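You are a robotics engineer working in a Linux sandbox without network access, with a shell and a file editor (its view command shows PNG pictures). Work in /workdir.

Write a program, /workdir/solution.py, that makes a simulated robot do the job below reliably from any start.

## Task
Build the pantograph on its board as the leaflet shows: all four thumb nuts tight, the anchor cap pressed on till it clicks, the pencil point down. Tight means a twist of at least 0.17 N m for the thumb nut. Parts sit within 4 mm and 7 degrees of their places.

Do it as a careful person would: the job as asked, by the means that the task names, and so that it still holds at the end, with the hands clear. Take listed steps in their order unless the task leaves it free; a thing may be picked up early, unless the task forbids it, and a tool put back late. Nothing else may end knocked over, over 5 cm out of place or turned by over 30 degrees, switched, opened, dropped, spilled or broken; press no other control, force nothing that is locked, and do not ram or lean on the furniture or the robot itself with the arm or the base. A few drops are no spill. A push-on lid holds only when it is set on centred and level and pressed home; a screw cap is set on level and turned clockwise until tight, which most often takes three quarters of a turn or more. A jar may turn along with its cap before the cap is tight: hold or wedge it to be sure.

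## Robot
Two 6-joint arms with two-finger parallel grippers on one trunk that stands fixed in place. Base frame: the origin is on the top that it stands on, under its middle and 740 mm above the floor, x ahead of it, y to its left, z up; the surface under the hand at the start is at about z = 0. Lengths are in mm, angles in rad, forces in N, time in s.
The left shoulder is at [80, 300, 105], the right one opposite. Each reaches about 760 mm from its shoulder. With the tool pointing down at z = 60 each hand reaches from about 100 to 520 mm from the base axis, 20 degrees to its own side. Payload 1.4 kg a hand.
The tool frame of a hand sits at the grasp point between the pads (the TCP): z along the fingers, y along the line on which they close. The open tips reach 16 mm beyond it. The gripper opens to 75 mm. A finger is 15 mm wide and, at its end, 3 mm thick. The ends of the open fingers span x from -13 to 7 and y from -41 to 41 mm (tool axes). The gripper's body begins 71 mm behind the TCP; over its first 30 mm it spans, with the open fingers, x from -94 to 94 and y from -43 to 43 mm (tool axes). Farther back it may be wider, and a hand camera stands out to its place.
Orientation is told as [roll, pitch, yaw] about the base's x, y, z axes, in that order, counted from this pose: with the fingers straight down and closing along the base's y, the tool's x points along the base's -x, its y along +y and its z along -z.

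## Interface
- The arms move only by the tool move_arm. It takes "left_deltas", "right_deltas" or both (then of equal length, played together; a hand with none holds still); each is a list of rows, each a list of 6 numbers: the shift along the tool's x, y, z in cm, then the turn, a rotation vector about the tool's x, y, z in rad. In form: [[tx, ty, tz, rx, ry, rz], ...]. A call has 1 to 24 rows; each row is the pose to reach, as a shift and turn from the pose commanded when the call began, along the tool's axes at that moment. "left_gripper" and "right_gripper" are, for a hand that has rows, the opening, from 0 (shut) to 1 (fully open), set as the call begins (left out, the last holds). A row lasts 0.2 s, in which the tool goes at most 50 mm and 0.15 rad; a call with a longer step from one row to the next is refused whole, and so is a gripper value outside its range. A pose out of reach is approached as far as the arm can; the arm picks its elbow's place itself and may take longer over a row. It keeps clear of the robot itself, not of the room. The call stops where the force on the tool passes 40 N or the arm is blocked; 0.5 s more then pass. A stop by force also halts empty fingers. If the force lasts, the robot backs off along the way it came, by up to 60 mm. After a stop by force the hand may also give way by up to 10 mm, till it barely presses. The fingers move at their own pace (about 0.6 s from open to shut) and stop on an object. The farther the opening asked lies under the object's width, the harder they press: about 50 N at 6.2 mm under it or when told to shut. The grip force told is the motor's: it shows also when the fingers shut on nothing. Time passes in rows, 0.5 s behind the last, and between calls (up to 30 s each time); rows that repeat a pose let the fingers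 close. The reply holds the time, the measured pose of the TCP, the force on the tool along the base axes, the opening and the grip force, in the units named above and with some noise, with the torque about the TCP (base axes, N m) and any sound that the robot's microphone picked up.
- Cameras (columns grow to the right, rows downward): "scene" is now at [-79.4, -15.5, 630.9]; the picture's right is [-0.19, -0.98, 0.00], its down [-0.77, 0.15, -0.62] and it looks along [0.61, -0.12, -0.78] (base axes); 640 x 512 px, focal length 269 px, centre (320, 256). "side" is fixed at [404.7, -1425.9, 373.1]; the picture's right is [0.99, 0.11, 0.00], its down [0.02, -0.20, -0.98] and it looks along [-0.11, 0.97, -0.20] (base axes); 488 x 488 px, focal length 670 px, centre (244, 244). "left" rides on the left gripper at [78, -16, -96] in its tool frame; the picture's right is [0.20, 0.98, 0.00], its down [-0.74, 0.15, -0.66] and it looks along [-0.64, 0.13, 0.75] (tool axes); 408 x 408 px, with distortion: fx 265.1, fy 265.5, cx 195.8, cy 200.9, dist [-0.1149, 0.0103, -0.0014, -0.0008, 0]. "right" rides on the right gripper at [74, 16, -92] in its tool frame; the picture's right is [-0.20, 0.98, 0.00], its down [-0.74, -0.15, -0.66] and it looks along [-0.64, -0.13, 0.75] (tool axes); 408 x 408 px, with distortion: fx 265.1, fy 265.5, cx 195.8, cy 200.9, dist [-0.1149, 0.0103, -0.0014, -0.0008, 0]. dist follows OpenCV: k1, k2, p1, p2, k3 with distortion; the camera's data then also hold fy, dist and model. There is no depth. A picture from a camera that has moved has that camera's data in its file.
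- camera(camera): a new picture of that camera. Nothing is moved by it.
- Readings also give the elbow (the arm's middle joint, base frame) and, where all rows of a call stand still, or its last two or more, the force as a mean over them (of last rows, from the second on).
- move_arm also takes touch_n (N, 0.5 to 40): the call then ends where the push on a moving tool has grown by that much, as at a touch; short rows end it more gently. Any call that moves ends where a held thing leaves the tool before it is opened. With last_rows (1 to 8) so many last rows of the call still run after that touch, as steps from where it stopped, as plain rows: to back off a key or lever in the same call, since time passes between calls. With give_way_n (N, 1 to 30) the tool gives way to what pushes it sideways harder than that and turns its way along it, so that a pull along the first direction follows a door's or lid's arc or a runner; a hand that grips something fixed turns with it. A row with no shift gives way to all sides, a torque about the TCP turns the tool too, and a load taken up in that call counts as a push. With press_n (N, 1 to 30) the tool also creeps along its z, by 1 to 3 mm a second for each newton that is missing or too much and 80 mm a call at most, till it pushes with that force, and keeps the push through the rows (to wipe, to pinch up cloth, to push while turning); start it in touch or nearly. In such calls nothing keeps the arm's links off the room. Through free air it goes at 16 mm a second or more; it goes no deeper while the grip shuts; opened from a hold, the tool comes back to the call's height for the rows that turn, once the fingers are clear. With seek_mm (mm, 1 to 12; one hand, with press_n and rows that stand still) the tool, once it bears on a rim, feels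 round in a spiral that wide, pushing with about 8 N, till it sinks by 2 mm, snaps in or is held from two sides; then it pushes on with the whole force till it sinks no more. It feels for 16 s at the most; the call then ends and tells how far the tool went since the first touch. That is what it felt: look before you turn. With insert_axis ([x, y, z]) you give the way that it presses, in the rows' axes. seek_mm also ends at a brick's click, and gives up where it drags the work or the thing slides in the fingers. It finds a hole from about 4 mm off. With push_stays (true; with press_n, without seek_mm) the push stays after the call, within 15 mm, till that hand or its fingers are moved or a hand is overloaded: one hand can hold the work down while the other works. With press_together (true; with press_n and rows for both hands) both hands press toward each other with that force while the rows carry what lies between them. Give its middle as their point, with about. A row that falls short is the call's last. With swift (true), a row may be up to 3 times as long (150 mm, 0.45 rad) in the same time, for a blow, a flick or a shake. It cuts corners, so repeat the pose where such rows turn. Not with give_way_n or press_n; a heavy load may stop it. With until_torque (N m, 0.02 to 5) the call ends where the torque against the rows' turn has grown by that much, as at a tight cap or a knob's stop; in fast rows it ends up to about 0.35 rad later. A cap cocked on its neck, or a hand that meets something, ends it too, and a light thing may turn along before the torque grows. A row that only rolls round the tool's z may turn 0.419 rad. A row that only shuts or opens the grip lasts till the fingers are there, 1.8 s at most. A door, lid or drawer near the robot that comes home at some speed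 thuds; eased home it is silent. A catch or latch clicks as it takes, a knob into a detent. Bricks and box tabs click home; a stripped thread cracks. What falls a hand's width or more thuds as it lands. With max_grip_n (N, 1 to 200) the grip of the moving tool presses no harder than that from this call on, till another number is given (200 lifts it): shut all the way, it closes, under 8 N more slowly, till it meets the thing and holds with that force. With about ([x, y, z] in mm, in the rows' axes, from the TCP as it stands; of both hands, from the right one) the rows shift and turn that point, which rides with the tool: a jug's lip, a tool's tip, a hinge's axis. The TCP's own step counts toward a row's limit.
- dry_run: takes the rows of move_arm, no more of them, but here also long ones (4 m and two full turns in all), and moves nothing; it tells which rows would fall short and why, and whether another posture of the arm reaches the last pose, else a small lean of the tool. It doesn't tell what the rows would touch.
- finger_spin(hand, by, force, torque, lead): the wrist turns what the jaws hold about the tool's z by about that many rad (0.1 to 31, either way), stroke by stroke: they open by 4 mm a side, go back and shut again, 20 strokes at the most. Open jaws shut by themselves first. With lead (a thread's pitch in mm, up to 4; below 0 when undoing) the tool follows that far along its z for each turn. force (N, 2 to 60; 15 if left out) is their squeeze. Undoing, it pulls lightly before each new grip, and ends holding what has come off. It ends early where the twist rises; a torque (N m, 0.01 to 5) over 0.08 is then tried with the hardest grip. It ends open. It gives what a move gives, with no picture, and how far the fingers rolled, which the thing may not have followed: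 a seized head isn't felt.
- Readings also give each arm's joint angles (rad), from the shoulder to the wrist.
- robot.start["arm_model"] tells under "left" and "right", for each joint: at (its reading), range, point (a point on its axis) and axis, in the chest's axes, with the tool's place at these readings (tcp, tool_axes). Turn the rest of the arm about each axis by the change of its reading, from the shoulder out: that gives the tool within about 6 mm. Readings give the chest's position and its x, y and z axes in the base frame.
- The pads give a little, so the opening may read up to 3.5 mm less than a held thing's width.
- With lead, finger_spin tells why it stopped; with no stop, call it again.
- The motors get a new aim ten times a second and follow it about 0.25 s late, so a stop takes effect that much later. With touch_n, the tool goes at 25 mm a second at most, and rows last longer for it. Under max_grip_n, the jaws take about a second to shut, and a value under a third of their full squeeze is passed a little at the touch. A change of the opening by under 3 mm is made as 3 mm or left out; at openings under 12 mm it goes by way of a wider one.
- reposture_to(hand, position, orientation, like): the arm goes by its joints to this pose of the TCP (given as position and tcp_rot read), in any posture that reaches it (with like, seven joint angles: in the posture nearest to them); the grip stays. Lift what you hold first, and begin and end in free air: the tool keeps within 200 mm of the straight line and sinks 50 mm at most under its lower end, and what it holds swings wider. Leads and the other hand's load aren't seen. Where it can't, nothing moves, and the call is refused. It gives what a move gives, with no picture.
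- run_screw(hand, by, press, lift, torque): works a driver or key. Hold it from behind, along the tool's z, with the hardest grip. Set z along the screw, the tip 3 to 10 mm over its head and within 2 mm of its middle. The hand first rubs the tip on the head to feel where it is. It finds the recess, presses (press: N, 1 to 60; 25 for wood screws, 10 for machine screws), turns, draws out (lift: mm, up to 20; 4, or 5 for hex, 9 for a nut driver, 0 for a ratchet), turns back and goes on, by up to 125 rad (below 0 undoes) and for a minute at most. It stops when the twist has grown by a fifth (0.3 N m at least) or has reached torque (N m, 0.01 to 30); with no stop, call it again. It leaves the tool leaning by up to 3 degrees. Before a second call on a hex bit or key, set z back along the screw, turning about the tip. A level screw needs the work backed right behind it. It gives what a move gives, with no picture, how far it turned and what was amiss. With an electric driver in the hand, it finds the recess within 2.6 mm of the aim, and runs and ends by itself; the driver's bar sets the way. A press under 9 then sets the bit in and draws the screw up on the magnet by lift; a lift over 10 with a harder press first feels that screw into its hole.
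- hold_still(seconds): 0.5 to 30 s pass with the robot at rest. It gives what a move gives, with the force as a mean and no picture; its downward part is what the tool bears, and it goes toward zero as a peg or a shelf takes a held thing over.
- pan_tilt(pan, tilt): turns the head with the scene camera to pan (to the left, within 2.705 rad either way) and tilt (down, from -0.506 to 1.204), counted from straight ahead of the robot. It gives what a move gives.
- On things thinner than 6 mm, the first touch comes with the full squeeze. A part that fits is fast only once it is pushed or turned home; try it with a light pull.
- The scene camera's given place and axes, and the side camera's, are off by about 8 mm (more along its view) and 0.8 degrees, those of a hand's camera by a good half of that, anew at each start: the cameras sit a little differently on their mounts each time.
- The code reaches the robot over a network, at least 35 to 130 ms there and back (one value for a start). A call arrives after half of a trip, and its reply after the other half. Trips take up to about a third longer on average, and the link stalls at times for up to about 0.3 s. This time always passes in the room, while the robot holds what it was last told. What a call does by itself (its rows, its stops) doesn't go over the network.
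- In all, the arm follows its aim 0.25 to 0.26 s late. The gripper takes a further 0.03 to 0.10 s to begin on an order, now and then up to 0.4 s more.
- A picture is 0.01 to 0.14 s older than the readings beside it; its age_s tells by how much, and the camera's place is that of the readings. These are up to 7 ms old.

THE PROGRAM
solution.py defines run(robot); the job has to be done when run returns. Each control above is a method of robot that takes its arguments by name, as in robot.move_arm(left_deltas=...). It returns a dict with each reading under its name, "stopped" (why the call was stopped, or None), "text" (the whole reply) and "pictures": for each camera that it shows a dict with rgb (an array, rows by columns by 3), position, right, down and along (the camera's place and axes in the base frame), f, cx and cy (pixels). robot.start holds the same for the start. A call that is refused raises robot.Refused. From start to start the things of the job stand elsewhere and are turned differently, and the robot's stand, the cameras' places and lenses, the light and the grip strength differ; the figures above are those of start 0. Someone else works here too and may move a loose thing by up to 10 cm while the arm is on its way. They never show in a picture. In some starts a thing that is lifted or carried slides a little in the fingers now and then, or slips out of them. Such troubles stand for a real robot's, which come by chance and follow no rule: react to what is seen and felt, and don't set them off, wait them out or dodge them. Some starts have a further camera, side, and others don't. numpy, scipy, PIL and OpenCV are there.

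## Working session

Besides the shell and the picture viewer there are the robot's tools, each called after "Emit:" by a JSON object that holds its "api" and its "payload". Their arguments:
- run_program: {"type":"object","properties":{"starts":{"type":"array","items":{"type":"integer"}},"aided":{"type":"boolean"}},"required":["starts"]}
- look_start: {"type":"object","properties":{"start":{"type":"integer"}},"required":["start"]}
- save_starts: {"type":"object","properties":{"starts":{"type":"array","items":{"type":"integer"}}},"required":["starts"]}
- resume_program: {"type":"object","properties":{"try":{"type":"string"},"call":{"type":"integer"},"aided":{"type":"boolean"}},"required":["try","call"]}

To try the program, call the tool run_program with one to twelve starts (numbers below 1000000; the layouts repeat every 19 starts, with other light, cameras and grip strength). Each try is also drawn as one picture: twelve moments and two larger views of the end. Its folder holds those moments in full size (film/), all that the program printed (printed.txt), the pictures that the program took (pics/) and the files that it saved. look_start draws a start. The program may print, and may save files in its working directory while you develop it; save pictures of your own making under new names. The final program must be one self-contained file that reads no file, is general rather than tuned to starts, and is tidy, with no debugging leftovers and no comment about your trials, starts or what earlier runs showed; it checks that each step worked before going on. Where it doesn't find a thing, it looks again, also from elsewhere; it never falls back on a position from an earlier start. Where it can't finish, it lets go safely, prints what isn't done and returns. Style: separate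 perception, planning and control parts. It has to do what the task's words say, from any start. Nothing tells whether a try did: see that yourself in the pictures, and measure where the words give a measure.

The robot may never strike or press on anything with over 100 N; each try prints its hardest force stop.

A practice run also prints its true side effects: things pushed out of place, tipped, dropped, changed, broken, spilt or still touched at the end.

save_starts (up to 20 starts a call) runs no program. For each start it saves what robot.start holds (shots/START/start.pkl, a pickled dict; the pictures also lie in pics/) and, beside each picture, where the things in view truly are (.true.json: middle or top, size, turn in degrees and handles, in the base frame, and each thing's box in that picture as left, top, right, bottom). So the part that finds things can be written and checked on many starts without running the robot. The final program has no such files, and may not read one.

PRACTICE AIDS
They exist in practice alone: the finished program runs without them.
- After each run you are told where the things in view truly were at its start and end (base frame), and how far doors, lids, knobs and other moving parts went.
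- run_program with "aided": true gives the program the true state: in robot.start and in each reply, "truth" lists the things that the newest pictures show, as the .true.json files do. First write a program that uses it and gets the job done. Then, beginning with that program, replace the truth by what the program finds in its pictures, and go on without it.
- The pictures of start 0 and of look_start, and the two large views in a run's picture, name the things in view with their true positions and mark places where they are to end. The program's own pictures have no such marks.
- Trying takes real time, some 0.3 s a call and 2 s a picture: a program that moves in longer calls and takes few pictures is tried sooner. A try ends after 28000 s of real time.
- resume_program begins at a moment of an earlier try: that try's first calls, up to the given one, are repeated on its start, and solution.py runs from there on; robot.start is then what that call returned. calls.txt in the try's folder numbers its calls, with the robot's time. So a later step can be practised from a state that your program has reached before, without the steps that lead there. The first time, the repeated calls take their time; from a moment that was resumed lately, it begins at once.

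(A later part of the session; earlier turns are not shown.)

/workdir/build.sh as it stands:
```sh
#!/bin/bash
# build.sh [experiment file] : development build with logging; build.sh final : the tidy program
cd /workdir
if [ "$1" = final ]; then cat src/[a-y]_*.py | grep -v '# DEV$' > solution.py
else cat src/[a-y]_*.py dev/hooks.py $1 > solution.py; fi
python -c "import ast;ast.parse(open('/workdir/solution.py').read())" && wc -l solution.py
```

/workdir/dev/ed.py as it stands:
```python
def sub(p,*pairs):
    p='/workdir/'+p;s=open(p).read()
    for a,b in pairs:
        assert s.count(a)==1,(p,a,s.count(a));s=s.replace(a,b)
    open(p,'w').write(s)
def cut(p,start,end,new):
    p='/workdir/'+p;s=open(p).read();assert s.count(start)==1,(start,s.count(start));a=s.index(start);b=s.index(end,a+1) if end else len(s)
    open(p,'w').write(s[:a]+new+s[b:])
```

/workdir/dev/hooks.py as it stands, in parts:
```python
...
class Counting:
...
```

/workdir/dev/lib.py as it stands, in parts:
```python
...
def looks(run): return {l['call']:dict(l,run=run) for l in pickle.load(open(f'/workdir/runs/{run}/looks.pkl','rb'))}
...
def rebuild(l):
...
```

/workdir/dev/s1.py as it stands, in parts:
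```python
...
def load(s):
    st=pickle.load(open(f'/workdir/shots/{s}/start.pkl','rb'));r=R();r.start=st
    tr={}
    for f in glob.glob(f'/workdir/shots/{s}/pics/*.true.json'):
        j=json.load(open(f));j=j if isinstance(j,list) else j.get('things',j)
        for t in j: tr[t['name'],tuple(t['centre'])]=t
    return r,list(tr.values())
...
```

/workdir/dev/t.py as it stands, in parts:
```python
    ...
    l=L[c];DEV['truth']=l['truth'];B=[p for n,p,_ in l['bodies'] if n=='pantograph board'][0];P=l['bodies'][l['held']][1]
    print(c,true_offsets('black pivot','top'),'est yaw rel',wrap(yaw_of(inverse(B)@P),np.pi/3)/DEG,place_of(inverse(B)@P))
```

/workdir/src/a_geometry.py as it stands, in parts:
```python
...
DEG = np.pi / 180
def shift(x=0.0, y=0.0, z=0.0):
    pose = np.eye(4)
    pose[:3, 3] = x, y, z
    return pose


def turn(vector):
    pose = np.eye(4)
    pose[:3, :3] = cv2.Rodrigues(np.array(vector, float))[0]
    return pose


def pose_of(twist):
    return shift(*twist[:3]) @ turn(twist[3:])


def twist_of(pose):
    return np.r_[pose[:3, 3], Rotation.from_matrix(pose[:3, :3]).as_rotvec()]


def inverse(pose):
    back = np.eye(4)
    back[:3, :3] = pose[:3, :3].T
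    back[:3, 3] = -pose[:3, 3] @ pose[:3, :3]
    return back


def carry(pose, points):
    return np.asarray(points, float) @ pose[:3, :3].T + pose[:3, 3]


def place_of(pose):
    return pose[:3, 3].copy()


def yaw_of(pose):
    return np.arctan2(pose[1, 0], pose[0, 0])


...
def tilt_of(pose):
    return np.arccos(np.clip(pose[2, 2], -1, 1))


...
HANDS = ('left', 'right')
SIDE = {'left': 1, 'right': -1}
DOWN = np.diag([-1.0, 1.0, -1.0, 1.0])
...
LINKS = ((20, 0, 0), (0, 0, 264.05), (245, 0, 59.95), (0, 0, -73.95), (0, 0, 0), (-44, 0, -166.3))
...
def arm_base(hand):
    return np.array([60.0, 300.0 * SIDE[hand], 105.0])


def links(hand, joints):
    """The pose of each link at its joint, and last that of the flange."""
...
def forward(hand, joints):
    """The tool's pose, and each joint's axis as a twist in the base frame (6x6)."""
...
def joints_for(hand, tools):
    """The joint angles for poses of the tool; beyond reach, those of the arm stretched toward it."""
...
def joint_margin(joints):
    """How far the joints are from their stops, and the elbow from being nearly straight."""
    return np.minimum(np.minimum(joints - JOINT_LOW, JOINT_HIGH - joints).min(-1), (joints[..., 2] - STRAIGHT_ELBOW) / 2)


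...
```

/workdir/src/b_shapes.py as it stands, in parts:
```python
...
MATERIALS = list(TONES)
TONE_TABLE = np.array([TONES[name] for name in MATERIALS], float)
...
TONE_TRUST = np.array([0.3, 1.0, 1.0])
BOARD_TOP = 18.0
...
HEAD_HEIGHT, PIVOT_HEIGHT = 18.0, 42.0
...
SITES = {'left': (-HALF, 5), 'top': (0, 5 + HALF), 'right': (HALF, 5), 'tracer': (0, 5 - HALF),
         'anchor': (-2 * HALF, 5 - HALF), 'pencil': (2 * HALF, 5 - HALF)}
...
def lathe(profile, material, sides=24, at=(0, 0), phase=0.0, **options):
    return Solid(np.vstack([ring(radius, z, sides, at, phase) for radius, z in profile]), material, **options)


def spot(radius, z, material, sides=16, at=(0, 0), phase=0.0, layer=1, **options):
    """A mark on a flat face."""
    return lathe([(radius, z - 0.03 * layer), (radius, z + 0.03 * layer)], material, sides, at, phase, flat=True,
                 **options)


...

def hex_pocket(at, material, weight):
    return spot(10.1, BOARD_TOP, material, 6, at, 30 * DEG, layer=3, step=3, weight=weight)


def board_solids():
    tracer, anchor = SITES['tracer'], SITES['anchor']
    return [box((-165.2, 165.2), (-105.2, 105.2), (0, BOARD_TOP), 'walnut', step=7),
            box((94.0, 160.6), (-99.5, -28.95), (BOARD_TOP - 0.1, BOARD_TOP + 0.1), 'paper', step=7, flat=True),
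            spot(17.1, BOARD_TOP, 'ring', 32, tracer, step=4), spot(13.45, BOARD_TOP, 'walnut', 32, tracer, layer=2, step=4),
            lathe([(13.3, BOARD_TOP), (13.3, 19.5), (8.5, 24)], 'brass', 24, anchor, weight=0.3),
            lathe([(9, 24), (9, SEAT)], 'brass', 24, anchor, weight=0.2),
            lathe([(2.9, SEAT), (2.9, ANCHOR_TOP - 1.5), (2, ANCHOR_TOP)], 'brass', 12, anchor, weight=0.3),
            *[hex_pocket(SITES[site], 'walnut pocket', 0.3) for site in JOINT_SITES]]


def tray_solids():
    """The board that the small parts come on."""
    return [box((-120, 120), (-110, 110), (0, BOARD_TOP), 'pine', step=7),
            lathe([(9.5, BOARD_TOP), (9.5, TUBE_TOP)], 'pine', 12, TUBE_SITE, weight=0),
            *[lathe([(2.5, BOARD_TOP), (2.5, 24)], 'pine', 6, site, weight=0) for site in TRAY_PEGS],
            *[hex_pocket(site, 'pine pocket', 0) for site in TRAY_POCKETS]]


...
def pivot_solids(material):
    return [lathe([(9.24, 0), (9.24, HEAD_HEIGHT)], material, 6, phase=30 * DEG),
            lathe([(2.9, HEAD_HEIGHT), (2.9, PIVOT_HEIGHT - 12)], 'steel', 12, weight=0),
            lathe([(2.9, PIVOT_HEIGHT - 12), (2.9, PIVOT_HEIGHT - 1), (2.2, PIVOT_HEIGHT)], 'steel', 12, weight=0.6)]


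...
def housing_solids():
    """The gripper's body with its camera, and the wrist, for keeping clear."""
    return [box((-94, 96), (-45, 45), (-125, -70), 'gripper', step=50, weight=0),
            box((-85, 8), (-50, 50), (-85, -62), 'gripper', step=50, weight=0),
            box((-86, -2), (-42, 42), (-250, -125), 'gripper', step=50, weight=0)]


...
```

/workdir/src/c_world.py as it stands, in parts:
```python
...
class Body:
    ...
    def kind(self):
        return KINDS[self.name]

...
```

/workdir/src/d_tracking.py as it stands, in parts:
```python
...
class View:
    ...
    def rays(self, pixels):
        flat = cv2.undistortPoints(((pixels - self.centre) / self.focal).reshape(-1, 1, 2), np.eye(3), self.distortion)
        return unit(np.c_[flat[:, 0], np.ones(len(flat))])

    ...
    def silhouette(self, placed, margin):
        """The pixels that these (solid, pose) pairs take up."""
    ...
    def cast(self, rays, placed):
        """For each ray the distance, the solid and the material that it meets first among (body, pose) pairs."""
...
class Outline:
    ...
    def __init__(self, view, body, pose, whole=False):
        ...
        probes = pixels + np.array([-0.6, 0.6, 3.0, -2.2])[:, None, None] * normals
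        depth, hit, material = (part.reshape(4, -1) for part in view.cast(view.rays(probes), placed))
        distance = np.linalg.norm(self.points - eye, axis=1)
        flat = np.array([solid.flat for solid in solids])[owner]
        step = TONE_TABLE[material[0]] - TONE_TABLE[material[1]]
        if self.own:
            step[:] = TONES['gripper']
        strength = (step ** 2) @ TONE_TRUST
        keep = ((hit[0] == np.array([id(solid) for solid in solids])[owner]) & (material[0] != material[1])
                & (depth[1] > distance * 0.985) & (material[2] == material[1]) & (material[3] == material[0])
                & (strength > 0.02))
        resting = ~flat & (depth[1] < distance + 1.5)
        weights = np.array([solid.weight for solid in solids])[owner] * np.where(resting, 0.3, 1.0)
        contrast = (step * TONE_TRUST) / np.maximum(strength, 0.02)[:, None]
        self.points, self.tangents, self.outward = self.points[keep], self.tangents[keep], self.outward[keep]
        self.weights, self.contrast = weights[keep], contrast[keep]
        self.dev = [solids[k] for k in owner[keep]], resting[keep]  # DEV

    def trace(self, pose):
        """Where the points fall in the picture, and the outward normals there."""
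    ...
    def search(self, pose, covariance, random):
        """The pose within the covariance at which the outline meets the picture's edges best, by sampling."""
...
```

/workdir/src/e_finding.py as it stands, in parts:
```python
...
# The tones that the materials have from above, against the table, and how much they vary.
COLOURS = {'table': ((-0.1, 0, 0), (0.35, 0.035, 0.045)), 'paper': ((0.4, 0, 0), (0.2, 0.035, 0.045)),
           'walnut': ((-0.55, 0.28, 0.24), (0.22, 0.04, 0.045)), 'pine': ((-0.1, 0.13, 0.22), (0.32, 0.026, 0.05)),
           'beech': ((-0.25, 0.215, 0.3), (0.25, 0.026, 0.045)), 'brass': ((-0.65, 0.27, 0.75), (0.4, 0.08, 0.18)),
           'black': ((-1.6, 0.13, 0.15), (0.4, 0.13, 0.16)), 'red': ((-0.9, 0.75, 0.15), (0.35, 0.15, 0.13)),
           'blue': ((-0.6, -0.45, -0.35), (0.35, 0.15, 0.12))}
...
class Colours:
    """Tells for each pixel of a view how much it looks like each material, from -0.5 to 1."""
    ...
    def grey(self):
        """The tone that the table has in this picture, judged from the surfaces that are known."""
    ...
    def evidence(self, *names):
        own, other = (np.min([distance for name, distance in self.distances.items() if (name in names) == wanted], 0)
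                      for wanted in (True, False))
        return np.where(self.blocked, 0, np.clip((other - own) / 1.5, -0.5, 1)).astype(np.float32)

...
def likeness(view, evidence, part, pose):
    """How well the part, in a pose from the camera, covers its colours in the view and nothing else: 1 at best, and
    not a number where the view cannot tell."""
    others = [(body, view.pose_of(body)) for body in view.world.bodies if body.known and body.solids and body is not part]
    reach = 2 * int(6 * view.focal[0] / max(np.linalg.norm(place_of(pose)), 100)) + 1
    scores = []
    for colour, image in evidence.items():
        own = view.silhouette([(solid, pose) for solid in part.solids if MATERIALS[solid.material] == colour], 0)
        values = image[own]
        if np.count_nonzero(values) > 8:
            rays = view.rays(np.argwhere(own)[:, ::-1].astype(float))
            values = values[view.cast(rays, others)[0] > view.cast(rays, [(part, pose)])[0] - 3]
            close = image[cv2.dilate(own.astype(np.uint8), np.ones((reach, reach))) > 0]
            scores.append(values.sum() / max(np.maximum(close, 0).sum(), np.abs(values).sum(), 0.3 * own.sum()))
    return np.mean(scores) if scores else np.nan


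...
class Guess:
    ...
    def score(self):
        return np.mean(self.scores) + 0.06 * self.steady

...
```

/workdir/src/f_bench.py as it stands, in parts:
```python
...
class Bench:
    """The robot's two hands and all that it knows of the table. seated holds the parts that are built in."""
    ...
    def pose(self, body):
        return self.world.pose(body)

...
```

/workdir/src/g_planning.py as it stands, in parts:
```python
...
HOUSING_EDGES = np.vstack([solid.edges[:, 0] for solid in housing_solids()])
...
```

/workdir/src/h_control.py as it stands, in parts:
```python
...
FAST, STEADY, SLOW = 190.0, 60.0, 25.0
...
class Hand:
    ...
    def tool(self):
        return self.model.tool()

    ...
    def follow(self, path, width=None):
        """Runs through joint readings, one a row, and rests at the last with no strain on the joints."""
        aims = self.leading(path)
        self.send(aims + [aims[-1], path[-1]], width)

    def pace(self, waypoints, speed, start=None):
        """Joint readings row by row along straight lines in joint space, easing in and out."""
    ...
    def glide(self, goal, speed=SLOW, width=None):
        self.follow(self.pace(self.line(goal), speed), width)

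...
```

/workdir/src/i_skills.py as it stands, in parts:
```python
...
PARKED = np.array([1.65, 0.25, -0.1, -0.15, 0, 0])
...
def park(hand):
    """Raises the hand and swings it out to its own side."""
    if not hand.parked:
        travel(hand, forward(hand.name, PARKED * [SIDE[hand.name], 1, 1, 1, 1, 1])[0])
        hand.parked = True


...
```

View /workdir/tmp/s.png

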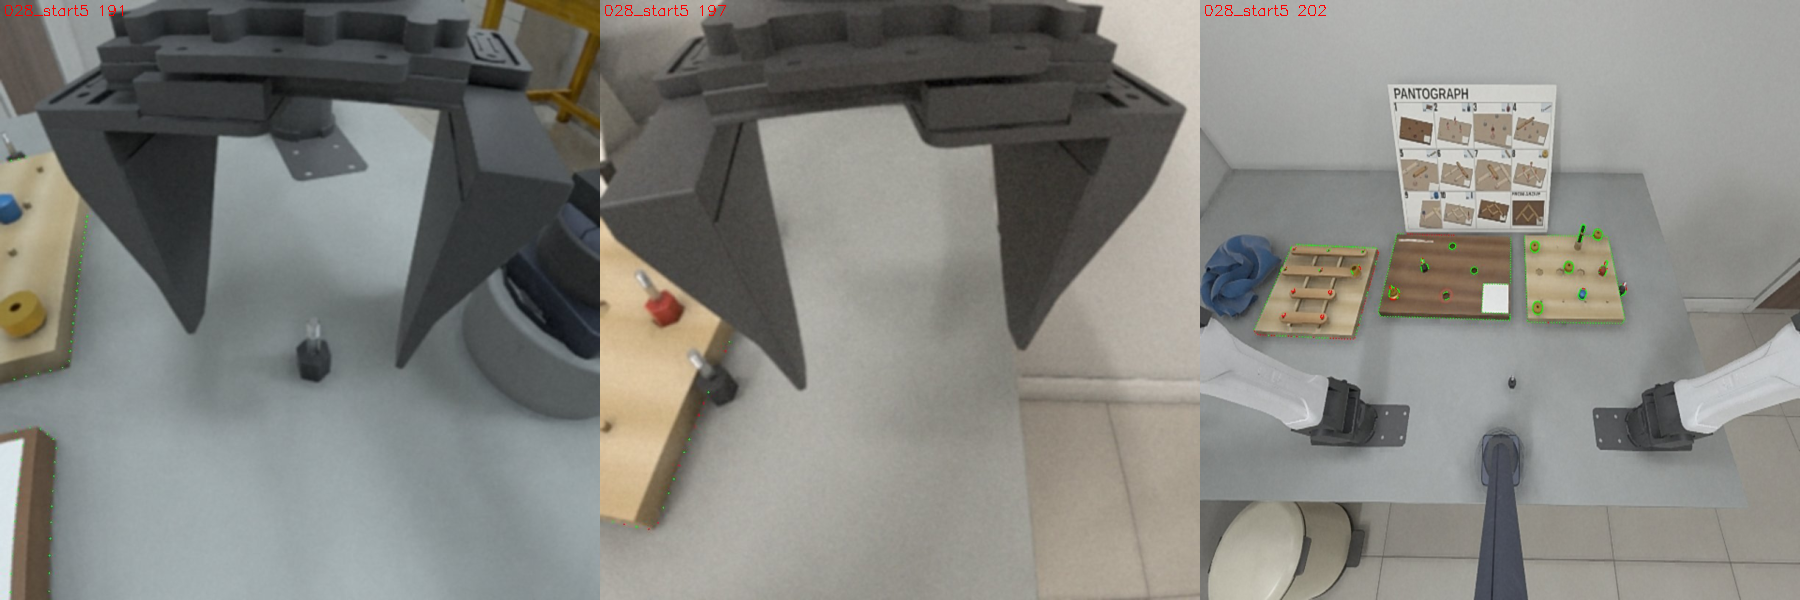

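```bash
cd /workdir/dev && cat > b3.py <<'E'
exec(open('lib.py').read())
def arms_none(s): return np.zeros(s.view.image.shape[:2],bool)
Colours.arms=arms_none
rows={}
for run in sys.argv[1:]:
    run=run.replace('_','_start');L=looks(run)
    for c,l in list(L.items())[::3]:
        W,v=rebuild(l);C=Colours(v);t=v.tones-C.grey();cam=W.pose(v.camera)
        k=2*int(18*v.focal[0]/(1.25*cam[2,3]))+1
        Ls=cv2.GaussianBlur(t[...,0],(0,0),1);dark=t[...,0]-cv2.morphologyEx(np.where(v.hidden,np.median(Ls),Ls).astype(np.float32),cv2.MORPH_CLOSE,np.ones((k,k)))
        pix=np.argwhere(~C.blocked);pix=pix[(pix%2==0).all(1)] if l['hand'] else pix;rays=v.rays(pix[:,::-1].astype(float))
        d,hit,m=v.cast(rays,[(b,v.pose_of(b)) for b in W.bodies if b.known]);P=carry(cam,rays*d[:,None])
        ok=(P[:,0]>90)&(P[:,0]<520)&(np.abs(P[:,1])<450)
        F=np.c_[t[tuple(pix.T)],dark[tuple(pix.T)]]
        for name in ('table','walnut','pine'):
            s=ok&(m==MATERIALS.index(name));rows.setdefault((name,bool(l['hand'])),[]).append(F[s][::20])
        good=[f[0] for f in l['fits'] if f[4]>15 and f[4]/(f[5]+1)>.8]
        for i,b in enumerate(W.bodies):
            if b.name in('black pivot','pencil') and b.known and i!=l['held'] and (i in good or not l['hand']):
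                p=v.pose_of(b);dd,_,mm=v.cast(rays,[(b,p)]);s=(mm==MATERIALS.index('black'))&(np.abs(dd-d)<.1)
                bg='table' if W.pose(b)[2,3]<2 else 'walnut' if b.parent is not None and 'panto' in b.parent.name else 'pine'
                if s.sum()>10: rows.setdefault((b.name+' on '+bg,bool(l['hand'])),[]).append(np.median(F[s],0)[None])
for k,r in sorted(rows.items()):
    r=np.vstack(r);print(k,len(r),*np.percentile(r,[2,20,50,80,98],axis=0).T)
E
python b3.py 028_0 028_3 028_5 028_17
```

```text
('black pivot on pine', False) 6 [-1.3  -1.29 -1.18 -1.16 -1.15] [0.14 0.15 0.16 0.17 0.17] [0.23 0.23 0.25 0.27 0.28] [-1.24 -1.21 -1.19 -1.17 -1.17]
('black pivot on pine', True) 7 [-1.58 -1.4  -1.3  -1.18 -1.14] [0.06 0.07 0.08 0.09 0.1 ] [0.05 0.07 0.07 0.09 0.12] [-1.31 -1.29 -1.21 -1.1  -1.05]
('black pivot on table', False) 5 [-1.4  -1.34 -1.21 -1.16 -1.12] [0.   0.02 0.03 0.05 0.12] [-0.    0.    0.01  0.04  0.13] [-1.19 -1.16 -0.98 -0.96 -0.92]
('black pivot on table', True) 12 [-1.64 -1.42 -1.35 -1.21 -1.12] [-0.    0.    0.    0.01  0.02] [-0.02 -0.02 -0.01 -0.01  0.01] [-1.42 -1.21 -1.08 -1.   -0.87]
('black pivot on walnut', False) 3 [-1.25 -1.23 -1.19 -1.11 -1.06] [0.15 0.16 0.19 0.21 0.23] [0.1  0.11 0.11 0.14 0.17] [-0.73 -0.72 -0.68 -0.63 -0.6 ]
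('black pivot on walnut', True) 34 [-1.73 -1.49 -1.37 -1.26 -1.11] [0.05 0.08 0.11 0.13 0.17] [0.   0.02 0.04 0.07 0.1 ] [-1.03 -0.89 -0.81 -0.72 -0.6 ]
('pencil on pine', False) 6 [-1.42 -1.38 -1.31 -1.19 -1.19] [-0.04  0.11  0.15  0.17  0.18] [-0.06  0.26  0.29  0.32  0.35] [-1.25 -1.19 -1.11 -1.   -0.5 ]
('pine', False) 3319 [-0.78 -0.3  -0.09 -0.    0.08] [0.09 0.12 0.14 0.15 0.23] [0.14 0.2  0.23 0.27 0.37] [-0.58 -0.14 -0.03  0.    0.1 ]
('pine', True) 31248 [-0.86 -0.24 -0.07  0.03  0.14] [0.09 0.11 0.13 0.15 0.19] [0.17 0.19 0.22 0.26 0.31] [-0.67 -0.1  -0.02 -0.    0.01]
('table', False) 7540 [-0.55 -0.25 -0.14 -0.05  0.01] [-0.01 -0.01 -0.    0.01  0.06] [-0.02 -0.01 -0.    0.01  0.06] [-0.23 -0.03 -0.01  0.    0.02]
('table', True) 31928 [-0.83 -0.33 -0.15 -0.04  0.09] [-0.01 -0.    0.    0.01  0.06] [-0.02 -0.    0.    0.01  0.07] [-0.5  -0.08 -0.01 -0.    0.01]
('walnut', False) 2899 [-1.01 -0.66 -0.56 -0.48 -0.36] [0.12 0.26 0.28 0.3  0.33] [0.08 0.21 0.25 0.27 0.31] [-0.58 -0.16 -0.08 -0.01  0.04]
('walnut', True) 44943 [-1.02 -0.67 -0.55 -0.44 -0.28] [0.18 0.25 0.27 0.29 0.32] [0.11 0.19 0.24 0.27 0.3 ] [-0.55 -0.14 -0.05 -0.01  0.01]
```

```bash
cd /workdir && cat > exp/f3.py <<'E'
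def run(robot):
    robot = Counting(robot)
    bench = Bench(robot)
    for hand in bench.hands:
        hand.glide(shift(0, 0, max(150 - hand.tool[2, 3], 0)) @ hand.tool, STEADY)
    for hand in bench.hands: park(hand)
    out = []
    for hand in bench.hands:
        s = SIDE[hand.name]
        q0 = np.array([-1.0 * s, 0.3, 0.0, -0.3, 0, 0])
        hand.follow(hand.pace([q0], FAST)); hand.parked = False
        back = inverse(forward(hand.name, hand.aim)[0])
        for r in (150, 190, 230, 270, 310, 350, 390, 430):
            for z in (20, 90):
                for q6 in (-1.9, -1.0, 0, 1.0, 1.9):
                    for lean in (0, 0.5) if z == 20 and q6 == 0 else (0,):
                        poses = [shift(*arm_base(hand.name)[:2], 0) @ turn(Z * -a * s) @ shift(r, 0, z) @ turn(-Y * lean) @ turn(Z * q6) @ DOWN for a in np.arange(1.1, 1.9, 0.035)]
                        qs = joints_for(hand.name, np.array(poses))
                        if joint_margin(qs).min() < 0.01: continue
                        rows = [(twist_of(back @ p) * [0.1, 0.1, 0.1, 1, 1, 1]).tolist() for p in poses]
                        try: text = robot.dry_run(**{hand.name + '_deltas': rows})['text']
                        except robot.Refused as e: text = 'REFUSED ' + str(e)
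                        out.append((hand.name, r, z, q6, lean, qs, text))
        hand.follow(hand.pace([PARKED * [s, 1, 1, 1, 1, 1]], FAST))
    pickle.dump(out, open('dry.pkl', 'wb'))
    print(len(out), out[20][-1][:600])
E
./build.sh exp/f3.py
```

```text
2262 solution.py
```

Emit:
{"api": "run_program", "payload": {"starts": [0], "aided": true}}

```text
start 0: the program ran to its end; ended at 62 s after 189 calls; force stops 0; side effects: none; picture: runs/029_start0/film.png
truly, at the start (base frame, mm): pantograph board middle [283.0, -66.0, 23.0], turned -91.0 degrees; pivot middle [316.0, -304.0, 34.0], turned -92.0 degrees; pivot middle [241.0, -516.0, 21.0], turned 125.0 degrees; pivot middle [430.0, -395.0, 21.0], turned 118.0 degrees; tracer pivot middle [310.0, -472.0, 34.0], turned -92.0 degrees; plain long bar middle [411.0, 268.0, 30.0], turned -93.0 degrees; socket bar middle [355.0, 271.0, 37.0], turned -93.0 degrees; short bar middle [299.0, 273.0, 30.0], turned -93.0 degrees; short bar middle [243.0, 276.0, 30.0], turned -93.0 degrees; thick pencil middle [383.0, -419.0, 44.0], turned -92.0 degrees; thumb nut middle [216.0, -283.0, 25.0], turned -111.0 degrees; thumb nut middle [436.0, -316.0, 7.0], turned 166.0 degrees; thumb nut middle [363.0, -542.0, 7.0], turned 155.0 degrees; thumb nut middle [391.0, -468.0, 25.0], turned -6.0 degrees; anchor cap middle [280.0, -427.0, 27.0], turned -166.0 degrees; bar board middle [327.0, 272.0, 13.0], turned -93.0 degrees
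truly, at the end (base frame, mm): pantograph board middle [283.0, -66.0, 23.0], turned -91.0 degrees; pivot middle [316.0, -304.0, 34.0], turned -92.0 degrees; pivot middle [241.0, -516.0, 21.0], turned 125.0 degrees; pivot middle [430.0, -395.0, 21.0], turned 118.0 degrees; tracer pivot middle [310.0, -472.0, 34.0], turned -92.0 degrees; plain long bar middle [411.0, 268.0, 30.0], turned -93.0 degrees; socket bar middle [355.0, 271.0, 37.0], turned -93.0 degrees; short bar middle [299.0, 273.0, 30.0], turned -93.0 degrees; short bar middle [243.0, 276.0, 30.0], turned -93.0 degrees; thick pencil middle [383.0, -419.0, 44.0], turned -92.0 degrees; thumb nut middle [216.0, -283.0, 25.0], turned -111.0 degrees; thumb nut middle [436.0, -316.0, 7.0], turned 166.0 degrees; thumb nut middle [363.0, -542.0, 7.0], turned 155.0 degrees; thumb nut middle [391.0, -468.0, 25.0], turned -6.0 degrees; anchor cap middle [280.0, -427.0, 27.0], turned -166.0 degrees; blue drape middle [315.0, 513.0, 18.0], its own corners [[281.0, 526.0, 1.0], [216.0, 453.0, 19.0], [374.0, 501.0, 1.0], [335.0, 597.0, 1.0]], 28% lying open
174 every row is in reach
```

```bash
cd /workdir/dev && cat > t.py <<'E'
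exec(open('lib.py').read())
import re
D=pickle.load(open('/workdir/runs/029_start0/dry.pkl','rb'))
shown=0
for h,r,z,q6,lean,qs,text in D:
    if 'every row' in text: continue
    if shown<1: print(text[:700]);shown+=1
    m=re.search(r'row (\d+)',text);k=int(m.group(1))-1 if m else -1
    ls=list(links(h,qs[k]));T=forward(h,qs[k])[0]
    if h=='left': print(h,r,z,q6,lean,'row',k,'J1 %.2f'%qs[k,0],'tcp',place_of(T).round(),'J4',place_of(ls[3]).round(),'wrist',place_of(ls[5]).round(),'body' if 'body' in text else text[:50])
print([sum('every row' not in d[-1] for d in D if d[0]==h) for h in HANDS])
E
python t.py | cut -c1-700 | head -70
```

```text
left hand would fall short: row 1, 2, 3, 4, 5, 6, 7, 8, 9, 10, 11, 12, 13, 14, 15, 16, 17, 18, 19, 20, 21, 22, 23 (row 1: the arm would meet the robot's body; short by 17.0 mm and 0.192 rad; no clear posture reaches the last pose from here; it does with the tool turned by [0.419, -0.314, 0.0] rad about the base axes)
left 150 20 -1.9 0 row 0 J1 -1.40 tcp [128. 166.  20.] J4 [ 84. 160. 260.] wrist [ 84. 160. 186.] body
left 150 20 -1.0 0 row 0 J1 -1.31 tcp [128. 166.  20.] J4 [106. 128. 260.] wrist [106. 128. 186.] body
left 150 20 0 0 row 0 J1 -1.10 tcp [128. 166.  20.] J4 [148. 127. 260.] wrist [148. 127. 186.] body
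left 150 20 0 0.5 row 0 J1 -1.10 tcp [128. 166.  20.] J4 [ 93. 235. 252.] wrist [109. 203. 187.] body
left 150 20 1.0 0 row 11 J1 -1.28 tcp [ 73. 151.  20.] J4 [112. 130. 260.] wrist [112. 130. 186.] body
left 150 20 1.9 0 row 0 J1 -0.80 tcp [128. 166.  20.] J4 [159. 198. 260.] wrist [159. 198. 186.] body
left 190 20 -1.0 0 row 12 J1 -1.69 tcp [ 70. 110.  20.] J4 [ 34.  85. 260.] wrist [ 34.  85. 186.] body
left 190 20 0 0 row 11 J1 -1.48 tcp [ 76. 111.  20.] J4 [ 80.  67. 260.] wrist [ 80.  67. 186.] body
left 190 20 0 0.5 row 0 J1 -1.10 tcp [146. 131.  20.] J4 [111. 199. 252.] wrist [128. 167. 187.] body
left 190 20 1.0 0 row 19 J1 -1.59 tcp [ 23. 114.  20.] J4 [ 55.  83. 260.] wrist [ 55.  83. 186.] body
left 190 90 -1.0 0 row 16 J1 -1.83 tcp [ 43. 111.  90.] J4 [  4.  90. 330.] wrist [  4.  90. 256.] body
left 190 90 0 0 row 20 J1 -1.80 tcp [ 17. 115.  90.] J4 [  7.  72. 330.] wrist [  7.  72. 256.] body
left 230 20 -1.9 0 row 7 J1 -1.54 tcp [111.  76.  20.] J4 [ 68.  80. 260.] wrist [ 68.  80. 186.] body
left 230 20 -1.0 0 row 8 J1 -1.52 tcp [104.  74.  20.] J4 [ 72.  44. 260.] wrist [ 72.  44. 186.] body
left 230 20 0 0 row 10 J1 -1.45 tcp [88. 72. 20.] J4 [ 93.  28. 260.] wrist [ 93.  28. 186.] body
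left 230 20 0 0.5 row 12 J1 -1.52 tcp [72. 70. 20.] J4 [ 68. 147. 252.] wrist [ 70. 111. 187.] body
left 230 20 1.0 0 row 12 J1 -1.38 tcp [72. 70. 20.] J4 [110.  48. 260.] wrist [110.  48. 186.] body
left 230 20 1.9 0 row 11 J1 -1.29 tcp [80. 71. 20.] J4 [120.  89. 260.] wrist [120.  89. 186.] body
left 230 90 -1.9 0 row 15 J1 -1.82 tcp [48. 70. 90.] J4 [  7.  87. 330.] wrist [  7.  87. 256.] body
left 230 90 -1.0 0 row 14 J1 -1.73 tcp [56. 70. 90.] J4 [ 18.  47. 330.] wrist [ 18.  47. 256.] body
left 230 90 0 0 row 14 J1 -1.59 tcp [56. 70. 90.] J4 [ 55.  26. 330.] wrist [ 55.  26. 256.] body
left 230 90 1.0 0 row 18 J1 -1.59 tcp [24. 73. 90.] J4 [ 56.  44. 330.] wrist [ 56.  44. 256.] body
left 230 90 1.9 0 row 14 J1 -1.40 tcp [56. 70. 90.] J4 [ 97.  83. 330.] wrist [ 97.  83. 256.] body
left 270 20 -1.9 0 row 7 J1 -1.51 tcp [120.  37.  20.] J4 [ 77.  41. 260.] wrist [ 77.  41. 186.] body
left 270 20 -1.0 0 row 6 J1 -1.44 tcp [130.  39.  20.] J4 [100.   7. 260.] wrist [100.   7. 186.] body
left 270 20 0 0 row 10 J1 -1.45 tcp [93. 32. 20.] J4 [ 98. -12. 260.] wrist [ 98. -12. 186.] body
left 270 20 0 0.5 row 10 J1 -1.45 tcp [93. 32. 20.] J4 [ 83. 108. 252.] wrist [ 88.  73. 187.] body
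left 270 20 1.0 0 row 12 J1 -1.39 tcp [74. 30. 20.] J4 [112.   8. 260.] wrist [112.   8. 186.] body
left 270 20 1.9 0 row 12 J1 -1.36 tcp [74. 30. 20.] J4 [115.  47. 260.] wrist [115.  47. 186.] body
left 270 90 -1.9 0 row 9 J1 -1.58 tcp [102.  33.  90.] J4 [ 59.  41. 330.] wrist [ 59.  41. 256.] body
left 270 90 -1.0 0 row 9 J1 -1.54 tcp [102.  33.  90.] J4 [ 69.   4. 330.] wrist [ 69.   4. 256.] body
left 270 90 0 0 row 13 J1 -1.55 tcp [64. 30. 90.] J4 [ 65. -14. 330.] wrist [ 65. -14. 256.] body
left 270 90 1.0 0 row 14 J1 -1.46 tcp [55. 30. 90.] J4 [ 91.   6. 330.] wrist [ 91.   6. 256.] body
left 270 90 1.9 0 row 13 J1 -1.39 tcp [64. 30. 90.] J4 [106.  45. 330.] wrist [106.  45. 256.] body
left 310 20 -1.9 0 row 8 J1 -1.52 tcp [119.  -4.  20.] J4 [ 75.   2. 260.] wrist [ 75.   2. 186.] body
left 310 20 -1.0 0 row 7 J1 -1.46 tcp [129.  -2.  20.] J4 [ 99. -34. 260.] wrist [ 99. -34. 186.] body
left 310 20 0 0 row 10 J1 -1.45 tcp [97. -8. 20.] J4 [103. -51. 260.] wrist [103. -51. 186.] body
left 310 20 0 0.5 row 10 J1 -1.45 tcp [97. -8. 20.] J4 [ 88.  68. 252.] wrist [ 92.  33. 187.] body
left 310 20 1.0 0 row 10 J1 -1.34 tcp [97. -8. 20.] J4 [137. -27. 260.] wrist [137. -27. 186.] body
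left 310 20 1.9 0 row 13 J1 -1.42 tcp [ 65. -10.  20.] J4 [106.   5. 260.] wrist [106.   5. 186.] body
left 310 90 -1.9 0 row 11 J1 -1.62 tcp [87. -9. 90.] J4 [ 44.   2. 330.] wrist [ 44.   2. 256.] body
left 310 90 -1.0 0 row 10 J1 -1.56 tcp [97. -8. 90.] J4 [ 63. -36. 330.] wrist [ 63. -36. 256.] body
left 310 90 0 0 row 13 J1 -1.55 tcp [ 65. -10.  90.] J4 [ 66. -54. 330.] wrist [ 66. -54. 256.] body
left 310 90 1.0 0 row 12 J1 -1.41 tcp [ 76. -10.  90.] J4 [114. -31. 330.] wrist [114. -31. 256.] body
left 310 90 1.9 0 row 16 J1 -1.52 tcp [32. -9. 90.] J4 [ 75.   2. 330.] wrist [ 75.   2. 256.] body
left 350 20 -1.9 0 row 9 J1 -1.54 tcp [114. -46.  20.] J4 [ 71. -38. 260.] wrist [ 71. -38. 186.] body
left 350 20 -1.0 0 row 10 J1 -1.55 tcp [102. -47.  20.] J4 [ 68. -76. 260.] wrist [ 68. -76. 186.] body
left 350 20 0 0 row 13 J1 -1.55 tcp [ 66. -50.  20.] J4 [ 66. -94. 260.] wrist [ 66. -94. 186.] body
left 350 20 0 0.5 row 11 J1 -1.48 tcp [ 90. -49.  20.] J4 [ 83.  28. 252.] wrist [ 86.  -8. 187.] body
left 350 20 1.0 0 row 11 J1 -1.39 tcp [ 90. -49.  20.] J4 [129. -69. 260.] wrist [129. -69. 186.] body
left 350 20 1.9 0 row 13 J1 -1.43 tcp [ 66. -50.  20.] J4 [107. -35. 260.] wrist [107. -35. 186.] body
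left 350 90 -1.9 0 row 12 J1 -1.64 tcp [ 78. -50.  90.] J4 [ 35. -37. 330.] wrist [ 35. -37. 256.] body
left 350 90 -1.0 0 row 14 J1 -1.69 tcp [ 53. -50.  90.] J4 [ 16. -73. 330.] wrist [ 16. -73. 256.] body
left 350 90 0 0 row 20 J1 -1.80 tcp [-20. -41.  90.] J4 [-30. -84. 330.] wrist [-30. -84. 256.] body
left 350 90 1.0 0 row 13 J1 -1.46 tcp [ 66. -50.  90.] J4 [103. -73. 330.] wrist [103. -73. 256.] body
left 350 90 1.9 0 row 15 J1 -1.50 tcp [ 41. -49.  90.] J4 [ 83. -38. 330.] wrist [ 83. -38. 256.] body
left 390 20 -1.9 0 row 10 J1 -1.56 tcp [107. -87.  20.] J4 [ 64. -78. 260.] wrist [ 64. -78. 186.] body
left 390 20 -1.0 0 row 15 J1 -1.71 tcp [ 39. -89.  20.] J4 [   1. -111.  260.] wrist [   1. -111.  186.] body
left 390 20 0 0 row 16 J1 -1.66 tcp [ 25. -88.  20.] J4 [  21. -132.  260.] wrist [  21. -132.  186.] body
left 390 20 0 0.5 row 15 J1 -1.62 tcp [ 39. -89.  20.] J4 [ 43. -13. 252.] wrist [ 41. -48. 187.] body
left 390 20 1.0 0 row 18 J1 -1.64 tcp [ -2. -85.  20.] J4 [  31. -114.  260.] wrist [  31. -114.  186.] body
left 390 20 1.9 0 row 15 J1 -1.51 tcp [ 39. -89.  20.] J4 [ 81. -77. 260.] wrist [ 81. -77. 186.] body
left 390 90 -1.9 0 row 13 J1 -1.67 tcp [ 66. -90.  90.] J4 [ 24. -76. 330.] wrist [ 24. -76. 256.] body
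left 390 90 -1.0 0 row 20 J1 -1.89 tcp [-29. -80.  90.] J4 [-70. -95. 330.] wrist [-70. -95. 256.] body
left 390 90 0 0 row 18 J1 -1.73 tcp [ -2. -85.  90.] J4 [  -9. -129.  330.] wrist [  -9. -129.  256.] body
left 390 90 1.9 0 row 20 J1 -1.69 tcp [-29. -80.  90.] J4 [ 15. -75. 330.] wrist [ 15. -75. 256.] body
left 430 20 -1.9 0 row 19 J1 -1.86 tcp [ -23. -122.   20.] J4 [ -61. -100.  260.] wrist [ -61. -100.  186.] body
left 430 20 -1.0 0 row 11 J1 -1.57 tcp [  97. -128.   20.] J4 [  62. -155.  260.] wrist [  62. -155.  186.] body
left 430 20 0 0 row 10 J1 -1.45 tcp [ 112. -127.   20.] J4 [ 117. -171.  260.] wrist [ 117. -171.  186.] body
```

```bash
cd /workdir/dev && cat > t.py <<'E'
exec(open('lib.py').read())
import re
D=pickle.load(open('/workdir/runs/029_start0/dry.pkl','rb'))
T=[];B=[];H=[]
for h,r,z,q6,lean,qs,text in D:
    bad=[] if 'every row' in text else [int(x)-1 for x in re.search(r'row ([\d, ]+)',text).group(1).split(',')]
    for k,q in enumerate(qs):
        if bad and k>bad[0]: break
        T.append(forward(h,q)[0]);B.append(k in bad);H.append(SIDE[h])
T=np.array(T);B=np.array(B);H=np.array(H)
def feats(pts,c): 
    P=np.einsum('nij,kj->nki',T[:,:3,:3],pts)+T[:,None,:3,3];return np.linalg.norm(P[...,:2]-c[:,None],axis=-1).min(1)
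own=np.c_[H*0+60,H*300];oth=np.c_[H*0+60,-H*300]
print(len(B),B.sum())
from itertools import product
W=np.array([LINKS[5]]);Wn=np.array([[-44,0,-166.3]])
PAL=np.vstack([s.edges[:,0] for s in housing_solids()]+[np.array([[7,y,16] for y in(-41,41)])])
res=[]
for x0 in (-50,-30,-10,0):
  m=feats(HOUSING_EDGES,np.c_[H*0+x0,H*0]);o=np.minimum(feats(HOUSING_EDGES,own),feats(HOUSING_EDGES,oth));w=np.minimum(feats(W,own),feats(W,oth));mw=feats(W,np.c_[H*0+x0,H*0])
  for a,b,c,d in product(range(40,140,5),range(70,130,5),range(140,200,10),range(0,180,20)):
    ok=(m>a)&(o>b)&(w>c)&(mw>d)
    res.append(((ok&B).sum(),-(ok&~B).sum(),x0,a,b,c,d))
res.sort()
for n in (0,1,2,4): print([r for r in res if r[0]==n][:3])
m=feats(HOUSING_EDGES,np.c_[H*0-30,H*0]);o=np.minimum(feats(HOUSING_EDGES,own),feats(HOUSING_EDGES,oth));w=np.minimum(feats(W,own),feats(W,oth))
for i in np.flatnonzero(B&(m>75)&(o>82)&(w>145)): print(H[i],place_of(T[i]).round(),'yaw %.2f'%yaw_of(T[i]@DOWN),'m %.0f o %.0f w %.0f'%(m[i],o[i],w[i]))
E
python t.py | cut -c1-300 | head -40
```

```text
2522 146
[(np.int64(0), np.int64(-1430), -10, 60, 85, 150, 120), (np.int64(0), np.int64(-1424), -10, 60, 85, 160, 120), (np.int64(0), np.int64(-1410), -10, 60, 85, 170, 120)]
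[(np.int64(1), np.int64(-1389), -10, 60, 105, 140, 0), (np.int64(1), np.int64(-1389), -10, 60, 105, 140, 20), (np.int64(1), np.int64(-1389), -10, 60, 105, 140, 40)]
[(np.int64(2), np.int64(-1418), 0, 55, 95, 140, 0), (np.int64(2), np.int64(-1418), 0, 55, 95, 140, 20), (np.int64(2), np.int64(-1418), 0, 55, 95, 140, 40)]
[(np.int64(4), np.int64(-1546), -10, 60, 70, 150, 120), (np.int64(4), np.int64(-1546), -10, 60, 75, 150, 120), (np.int64(4), np.int64(-1546), -10, 60, 80, 150, 120)]
1 [88. 72. 20.] yaw -1.45 m 76 o 136 w 274
1 [93. 32. 20.] yaw -1.45 m 76 o 175 w 291
1 [93. 32. 20.] yaw -1.45 m 76 o 128 w 229
1 [97. -8. 20.] yaw -1.45 m 77 o 194 w 252
1 [97. -8. 20.] yaw -1.45 m 76 o 167 w 269
-1 [ 88. -72.  20.] yaw 1.45 m 76 o 136 w 274
-1 [ 93. -32.  20.] yaw 1.45 m 76 o 175 w 291
-1 [ 93. -32.  20.] yaw 1.45 m 76 o 128 w 229
-1 [97.  8. 20.] yaw 1.45 m 77 o 194 w 252
-1 [97.  8. 20.] yaw 1.45 m 76 o 167 w 269
```

```bash
cd /workdir/dev && cat > t.py <<'E'
from ed import *
sub('src/b_shapes.py',
("""def hex_pocket(at, material, weight):
    return spot(10.1, BOARD_TOP, material, 6, at, 30 * DEG, layer=3, step=3, weight=weight)""",
"""def hex_pocket(at, material):
    return spot(10.1, BOARD_TOP, material, 6, at, 30 * DEG, layer=3, weight=0)"""),
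("'brass', 24, anchor, weight=0.3)","'brass', 24, anchor, weight=0)"),
("'brass', 24, anchor, weight=0.2)","'brass', 24, anchor, weight=0)"),
("'brass', 12, anchor, weight=0.3)","'brass', 12, anchor, weight=0)"),
("hex_pocket(SITES[site], 'walnut pocket', 0.3)","hex_pocket(SITES[site], 'walnut pocket')"),
("hex_pocket(site, 'pine pocket', 0)","hex_pocket(site, 'pine pocket')"),
("lathe([(9.24, 0), (9.24, HEAD_HEIGHT)], material, 6, phase=30 * DEG)","lathe([(9.15, 0.1), (9.15, HEAD_HEIGHT - 0.4)], material, 6, phase=30 * DEG)"),
("lathe([(2.9, HEAD_HEIGHT), (2.9, PIVOT_HEIGHT - 12)], 'steel', 12, weight=0)","lathe([(2.9, HEAD_HEIGHT - 1), (2.9, PIVOT_HEIGHT - 12)], 'steel', 12, weight=0)"),
("(2.2, PIVOT_HEIGHT)], 'steel', 12, weight=0.6)","(2.2, PIVOT_HEIGHT)], 'steel', 12, weight=0.4)"))
sub('src/d_tracking.py',
("""        keep = ((hit[0] == np.array([id(solid) for solid in solids])[owner]) & (material[0] != material[1])
                & (depth[1] > distance * 0.985) & (material[2] == material[1]) & (material[3] == material[0])
                & (strength > 0.02))
""","""        contrast = (step * TONE_TRUST) / np.maximum(strength, 0.02)[:, None]
        stray = np.maximum(*[np.abs(((TONE_TABLE[material[far]] - TONE_TABLE[material[near]]) * contrast).sum(1))
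                             for near, far in ((1, 2), (0, 3))])
        keep = ((hit[0] == np.array([id(solid) for solid in solids])[owner]) & (material[0] != material[1])
                & (depth[1] > distance * 0.985) & (stray < 0.45) & (strength > 0.02))
"""),
("""        weights = np.array([solid.weight for solid in solids])[owner] * np.where(resting, 0.3, 1.0)
        contrast = (step * TONE_TRUST) / np.maximum(strength, 0.02)[:, None]
""","""        weights = np.array([solid.weight for solid in solids])[owner] * np.where(resting | (stray > 0), 0.3, 1.0)
"""))
sub('src/e_finding.py',
("'table': ((-0.1, 0, 0), (0.35, 0.035, 0.045))","'table': ((-0.1, 0, 0), (0.3, 0.035, 0.045))"),
("'black': ((-1.6, 0.13, 0.15), (0.4, 0.13, 0.16))","'black': ((-1.4, 0.08, 0.1), (0.3, 0.09, 0.13))"))
cut('src/e_finding.py',"    for colour, image in evidence.items():\n        own = view.silhouette","    return np.mean(scores) if scores else np.nan",
"""    whole = view.silhouette([(solid, pose) for solid in part.solids], 0)
    if whole.sum() < 8:
        return np.nan
    rays = view.rays(np.argwhere(whole)[:, ::-1].astype(float))
    depth, _, material = view.cast(rays, [(part, pose)])
    free = view.cast(rays, others)[0] > depth - 3
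    for colour, image in evidence.items():
        own, mask = material == MATERIALS.index(colour), np.zeros(whole.shape, np.uint8)
        mask[whole] = own
        values = image[whole][own & free]
        if np.count_nonzero(values) > max(8, 0.3 * own.sum()):
            close = image[cv2.dilate(mask, np.ones((reach, reach))) > 0]
            scores.append(values.sum() / max(np.maximum(close, 0).sum(), np.abs(values).sum()))
""")
sub('src/e_finding.py',
("""        return np.mean(self.scores) + 0.06 * self.steady""",
"""        standing = self.part.kind.turns == 6 and tilt_of(self.first) < 0.1
        return np.mean(self.scores) + 0.06 * self.steady + 0.06 * standing"""))
E
python t.py; sed -n '/^def likeness/,/^def sightings/p' ../src/e_finding.py; cat ed.py
```

```text
def likeness(view, evidence, part, pose):
    """How well the part, in a pose from the camera, covers its colours in the view and nothing else: 1 at best, and
    not a number where the view cannot tell."""
    others = [(body, view.pose_of(body)) for body in view.world.bodies if body.known and body.solids and body is not part]
    reach = 2 * int(6 * view.focal[0] / max(np.linalg.norm(place_of(pose)), 100)) + 1
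    scores = []
    whole = view.silhouette([(solid, pose) for solid in part.solids], 0)
    if whole.sum() < 8:
        return np.nan
    rays = view.rays(np.argwhere(whole)[:, ::-1].astype(float))
    depth, _, material = view.cast(rays, [(part, pose)])
    free = view.cast(rays, others)[0] > depth - 3
    for colour, image in evidence.items():
        own, mask = material == MATERIALS.index(colour), np.zeros(whole.shape, np.uint8)
        mask[whole] = own
        values = image[whole][own & free]
        if np.count_nonzero(values) > max(8, 0.3 * own.sum()):
            close = image[cv2.dilate(mask, np.ones((reach, reach))) > 0]
            scores.append(values.sum() / max(np.maximum(close, 0).sum(), np.abs(values).sum()))
    return np.mean(scores) if scores else np.nan


def sightings(view, evidence, footprint, height, yaws, cell, count):
def sub(p,*pairs):
    p='/workdir/'+p;s=open(p).read()
    for a,b in pairs:
        assert s.count(a)==1,(p,a,s.count(a));s=s.replace(a,b)
    open(p,'w').write(s)
def cut(p,start,end,new):
    p='/workdir/'+p;s=open(p).read();assert s.count(start)==1,(start,s.count(start));a=s.index(start);b=s.index(end,a+1) if end else len(s)
    open(p,'w').write(s[:a]+new+s[b:])
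```

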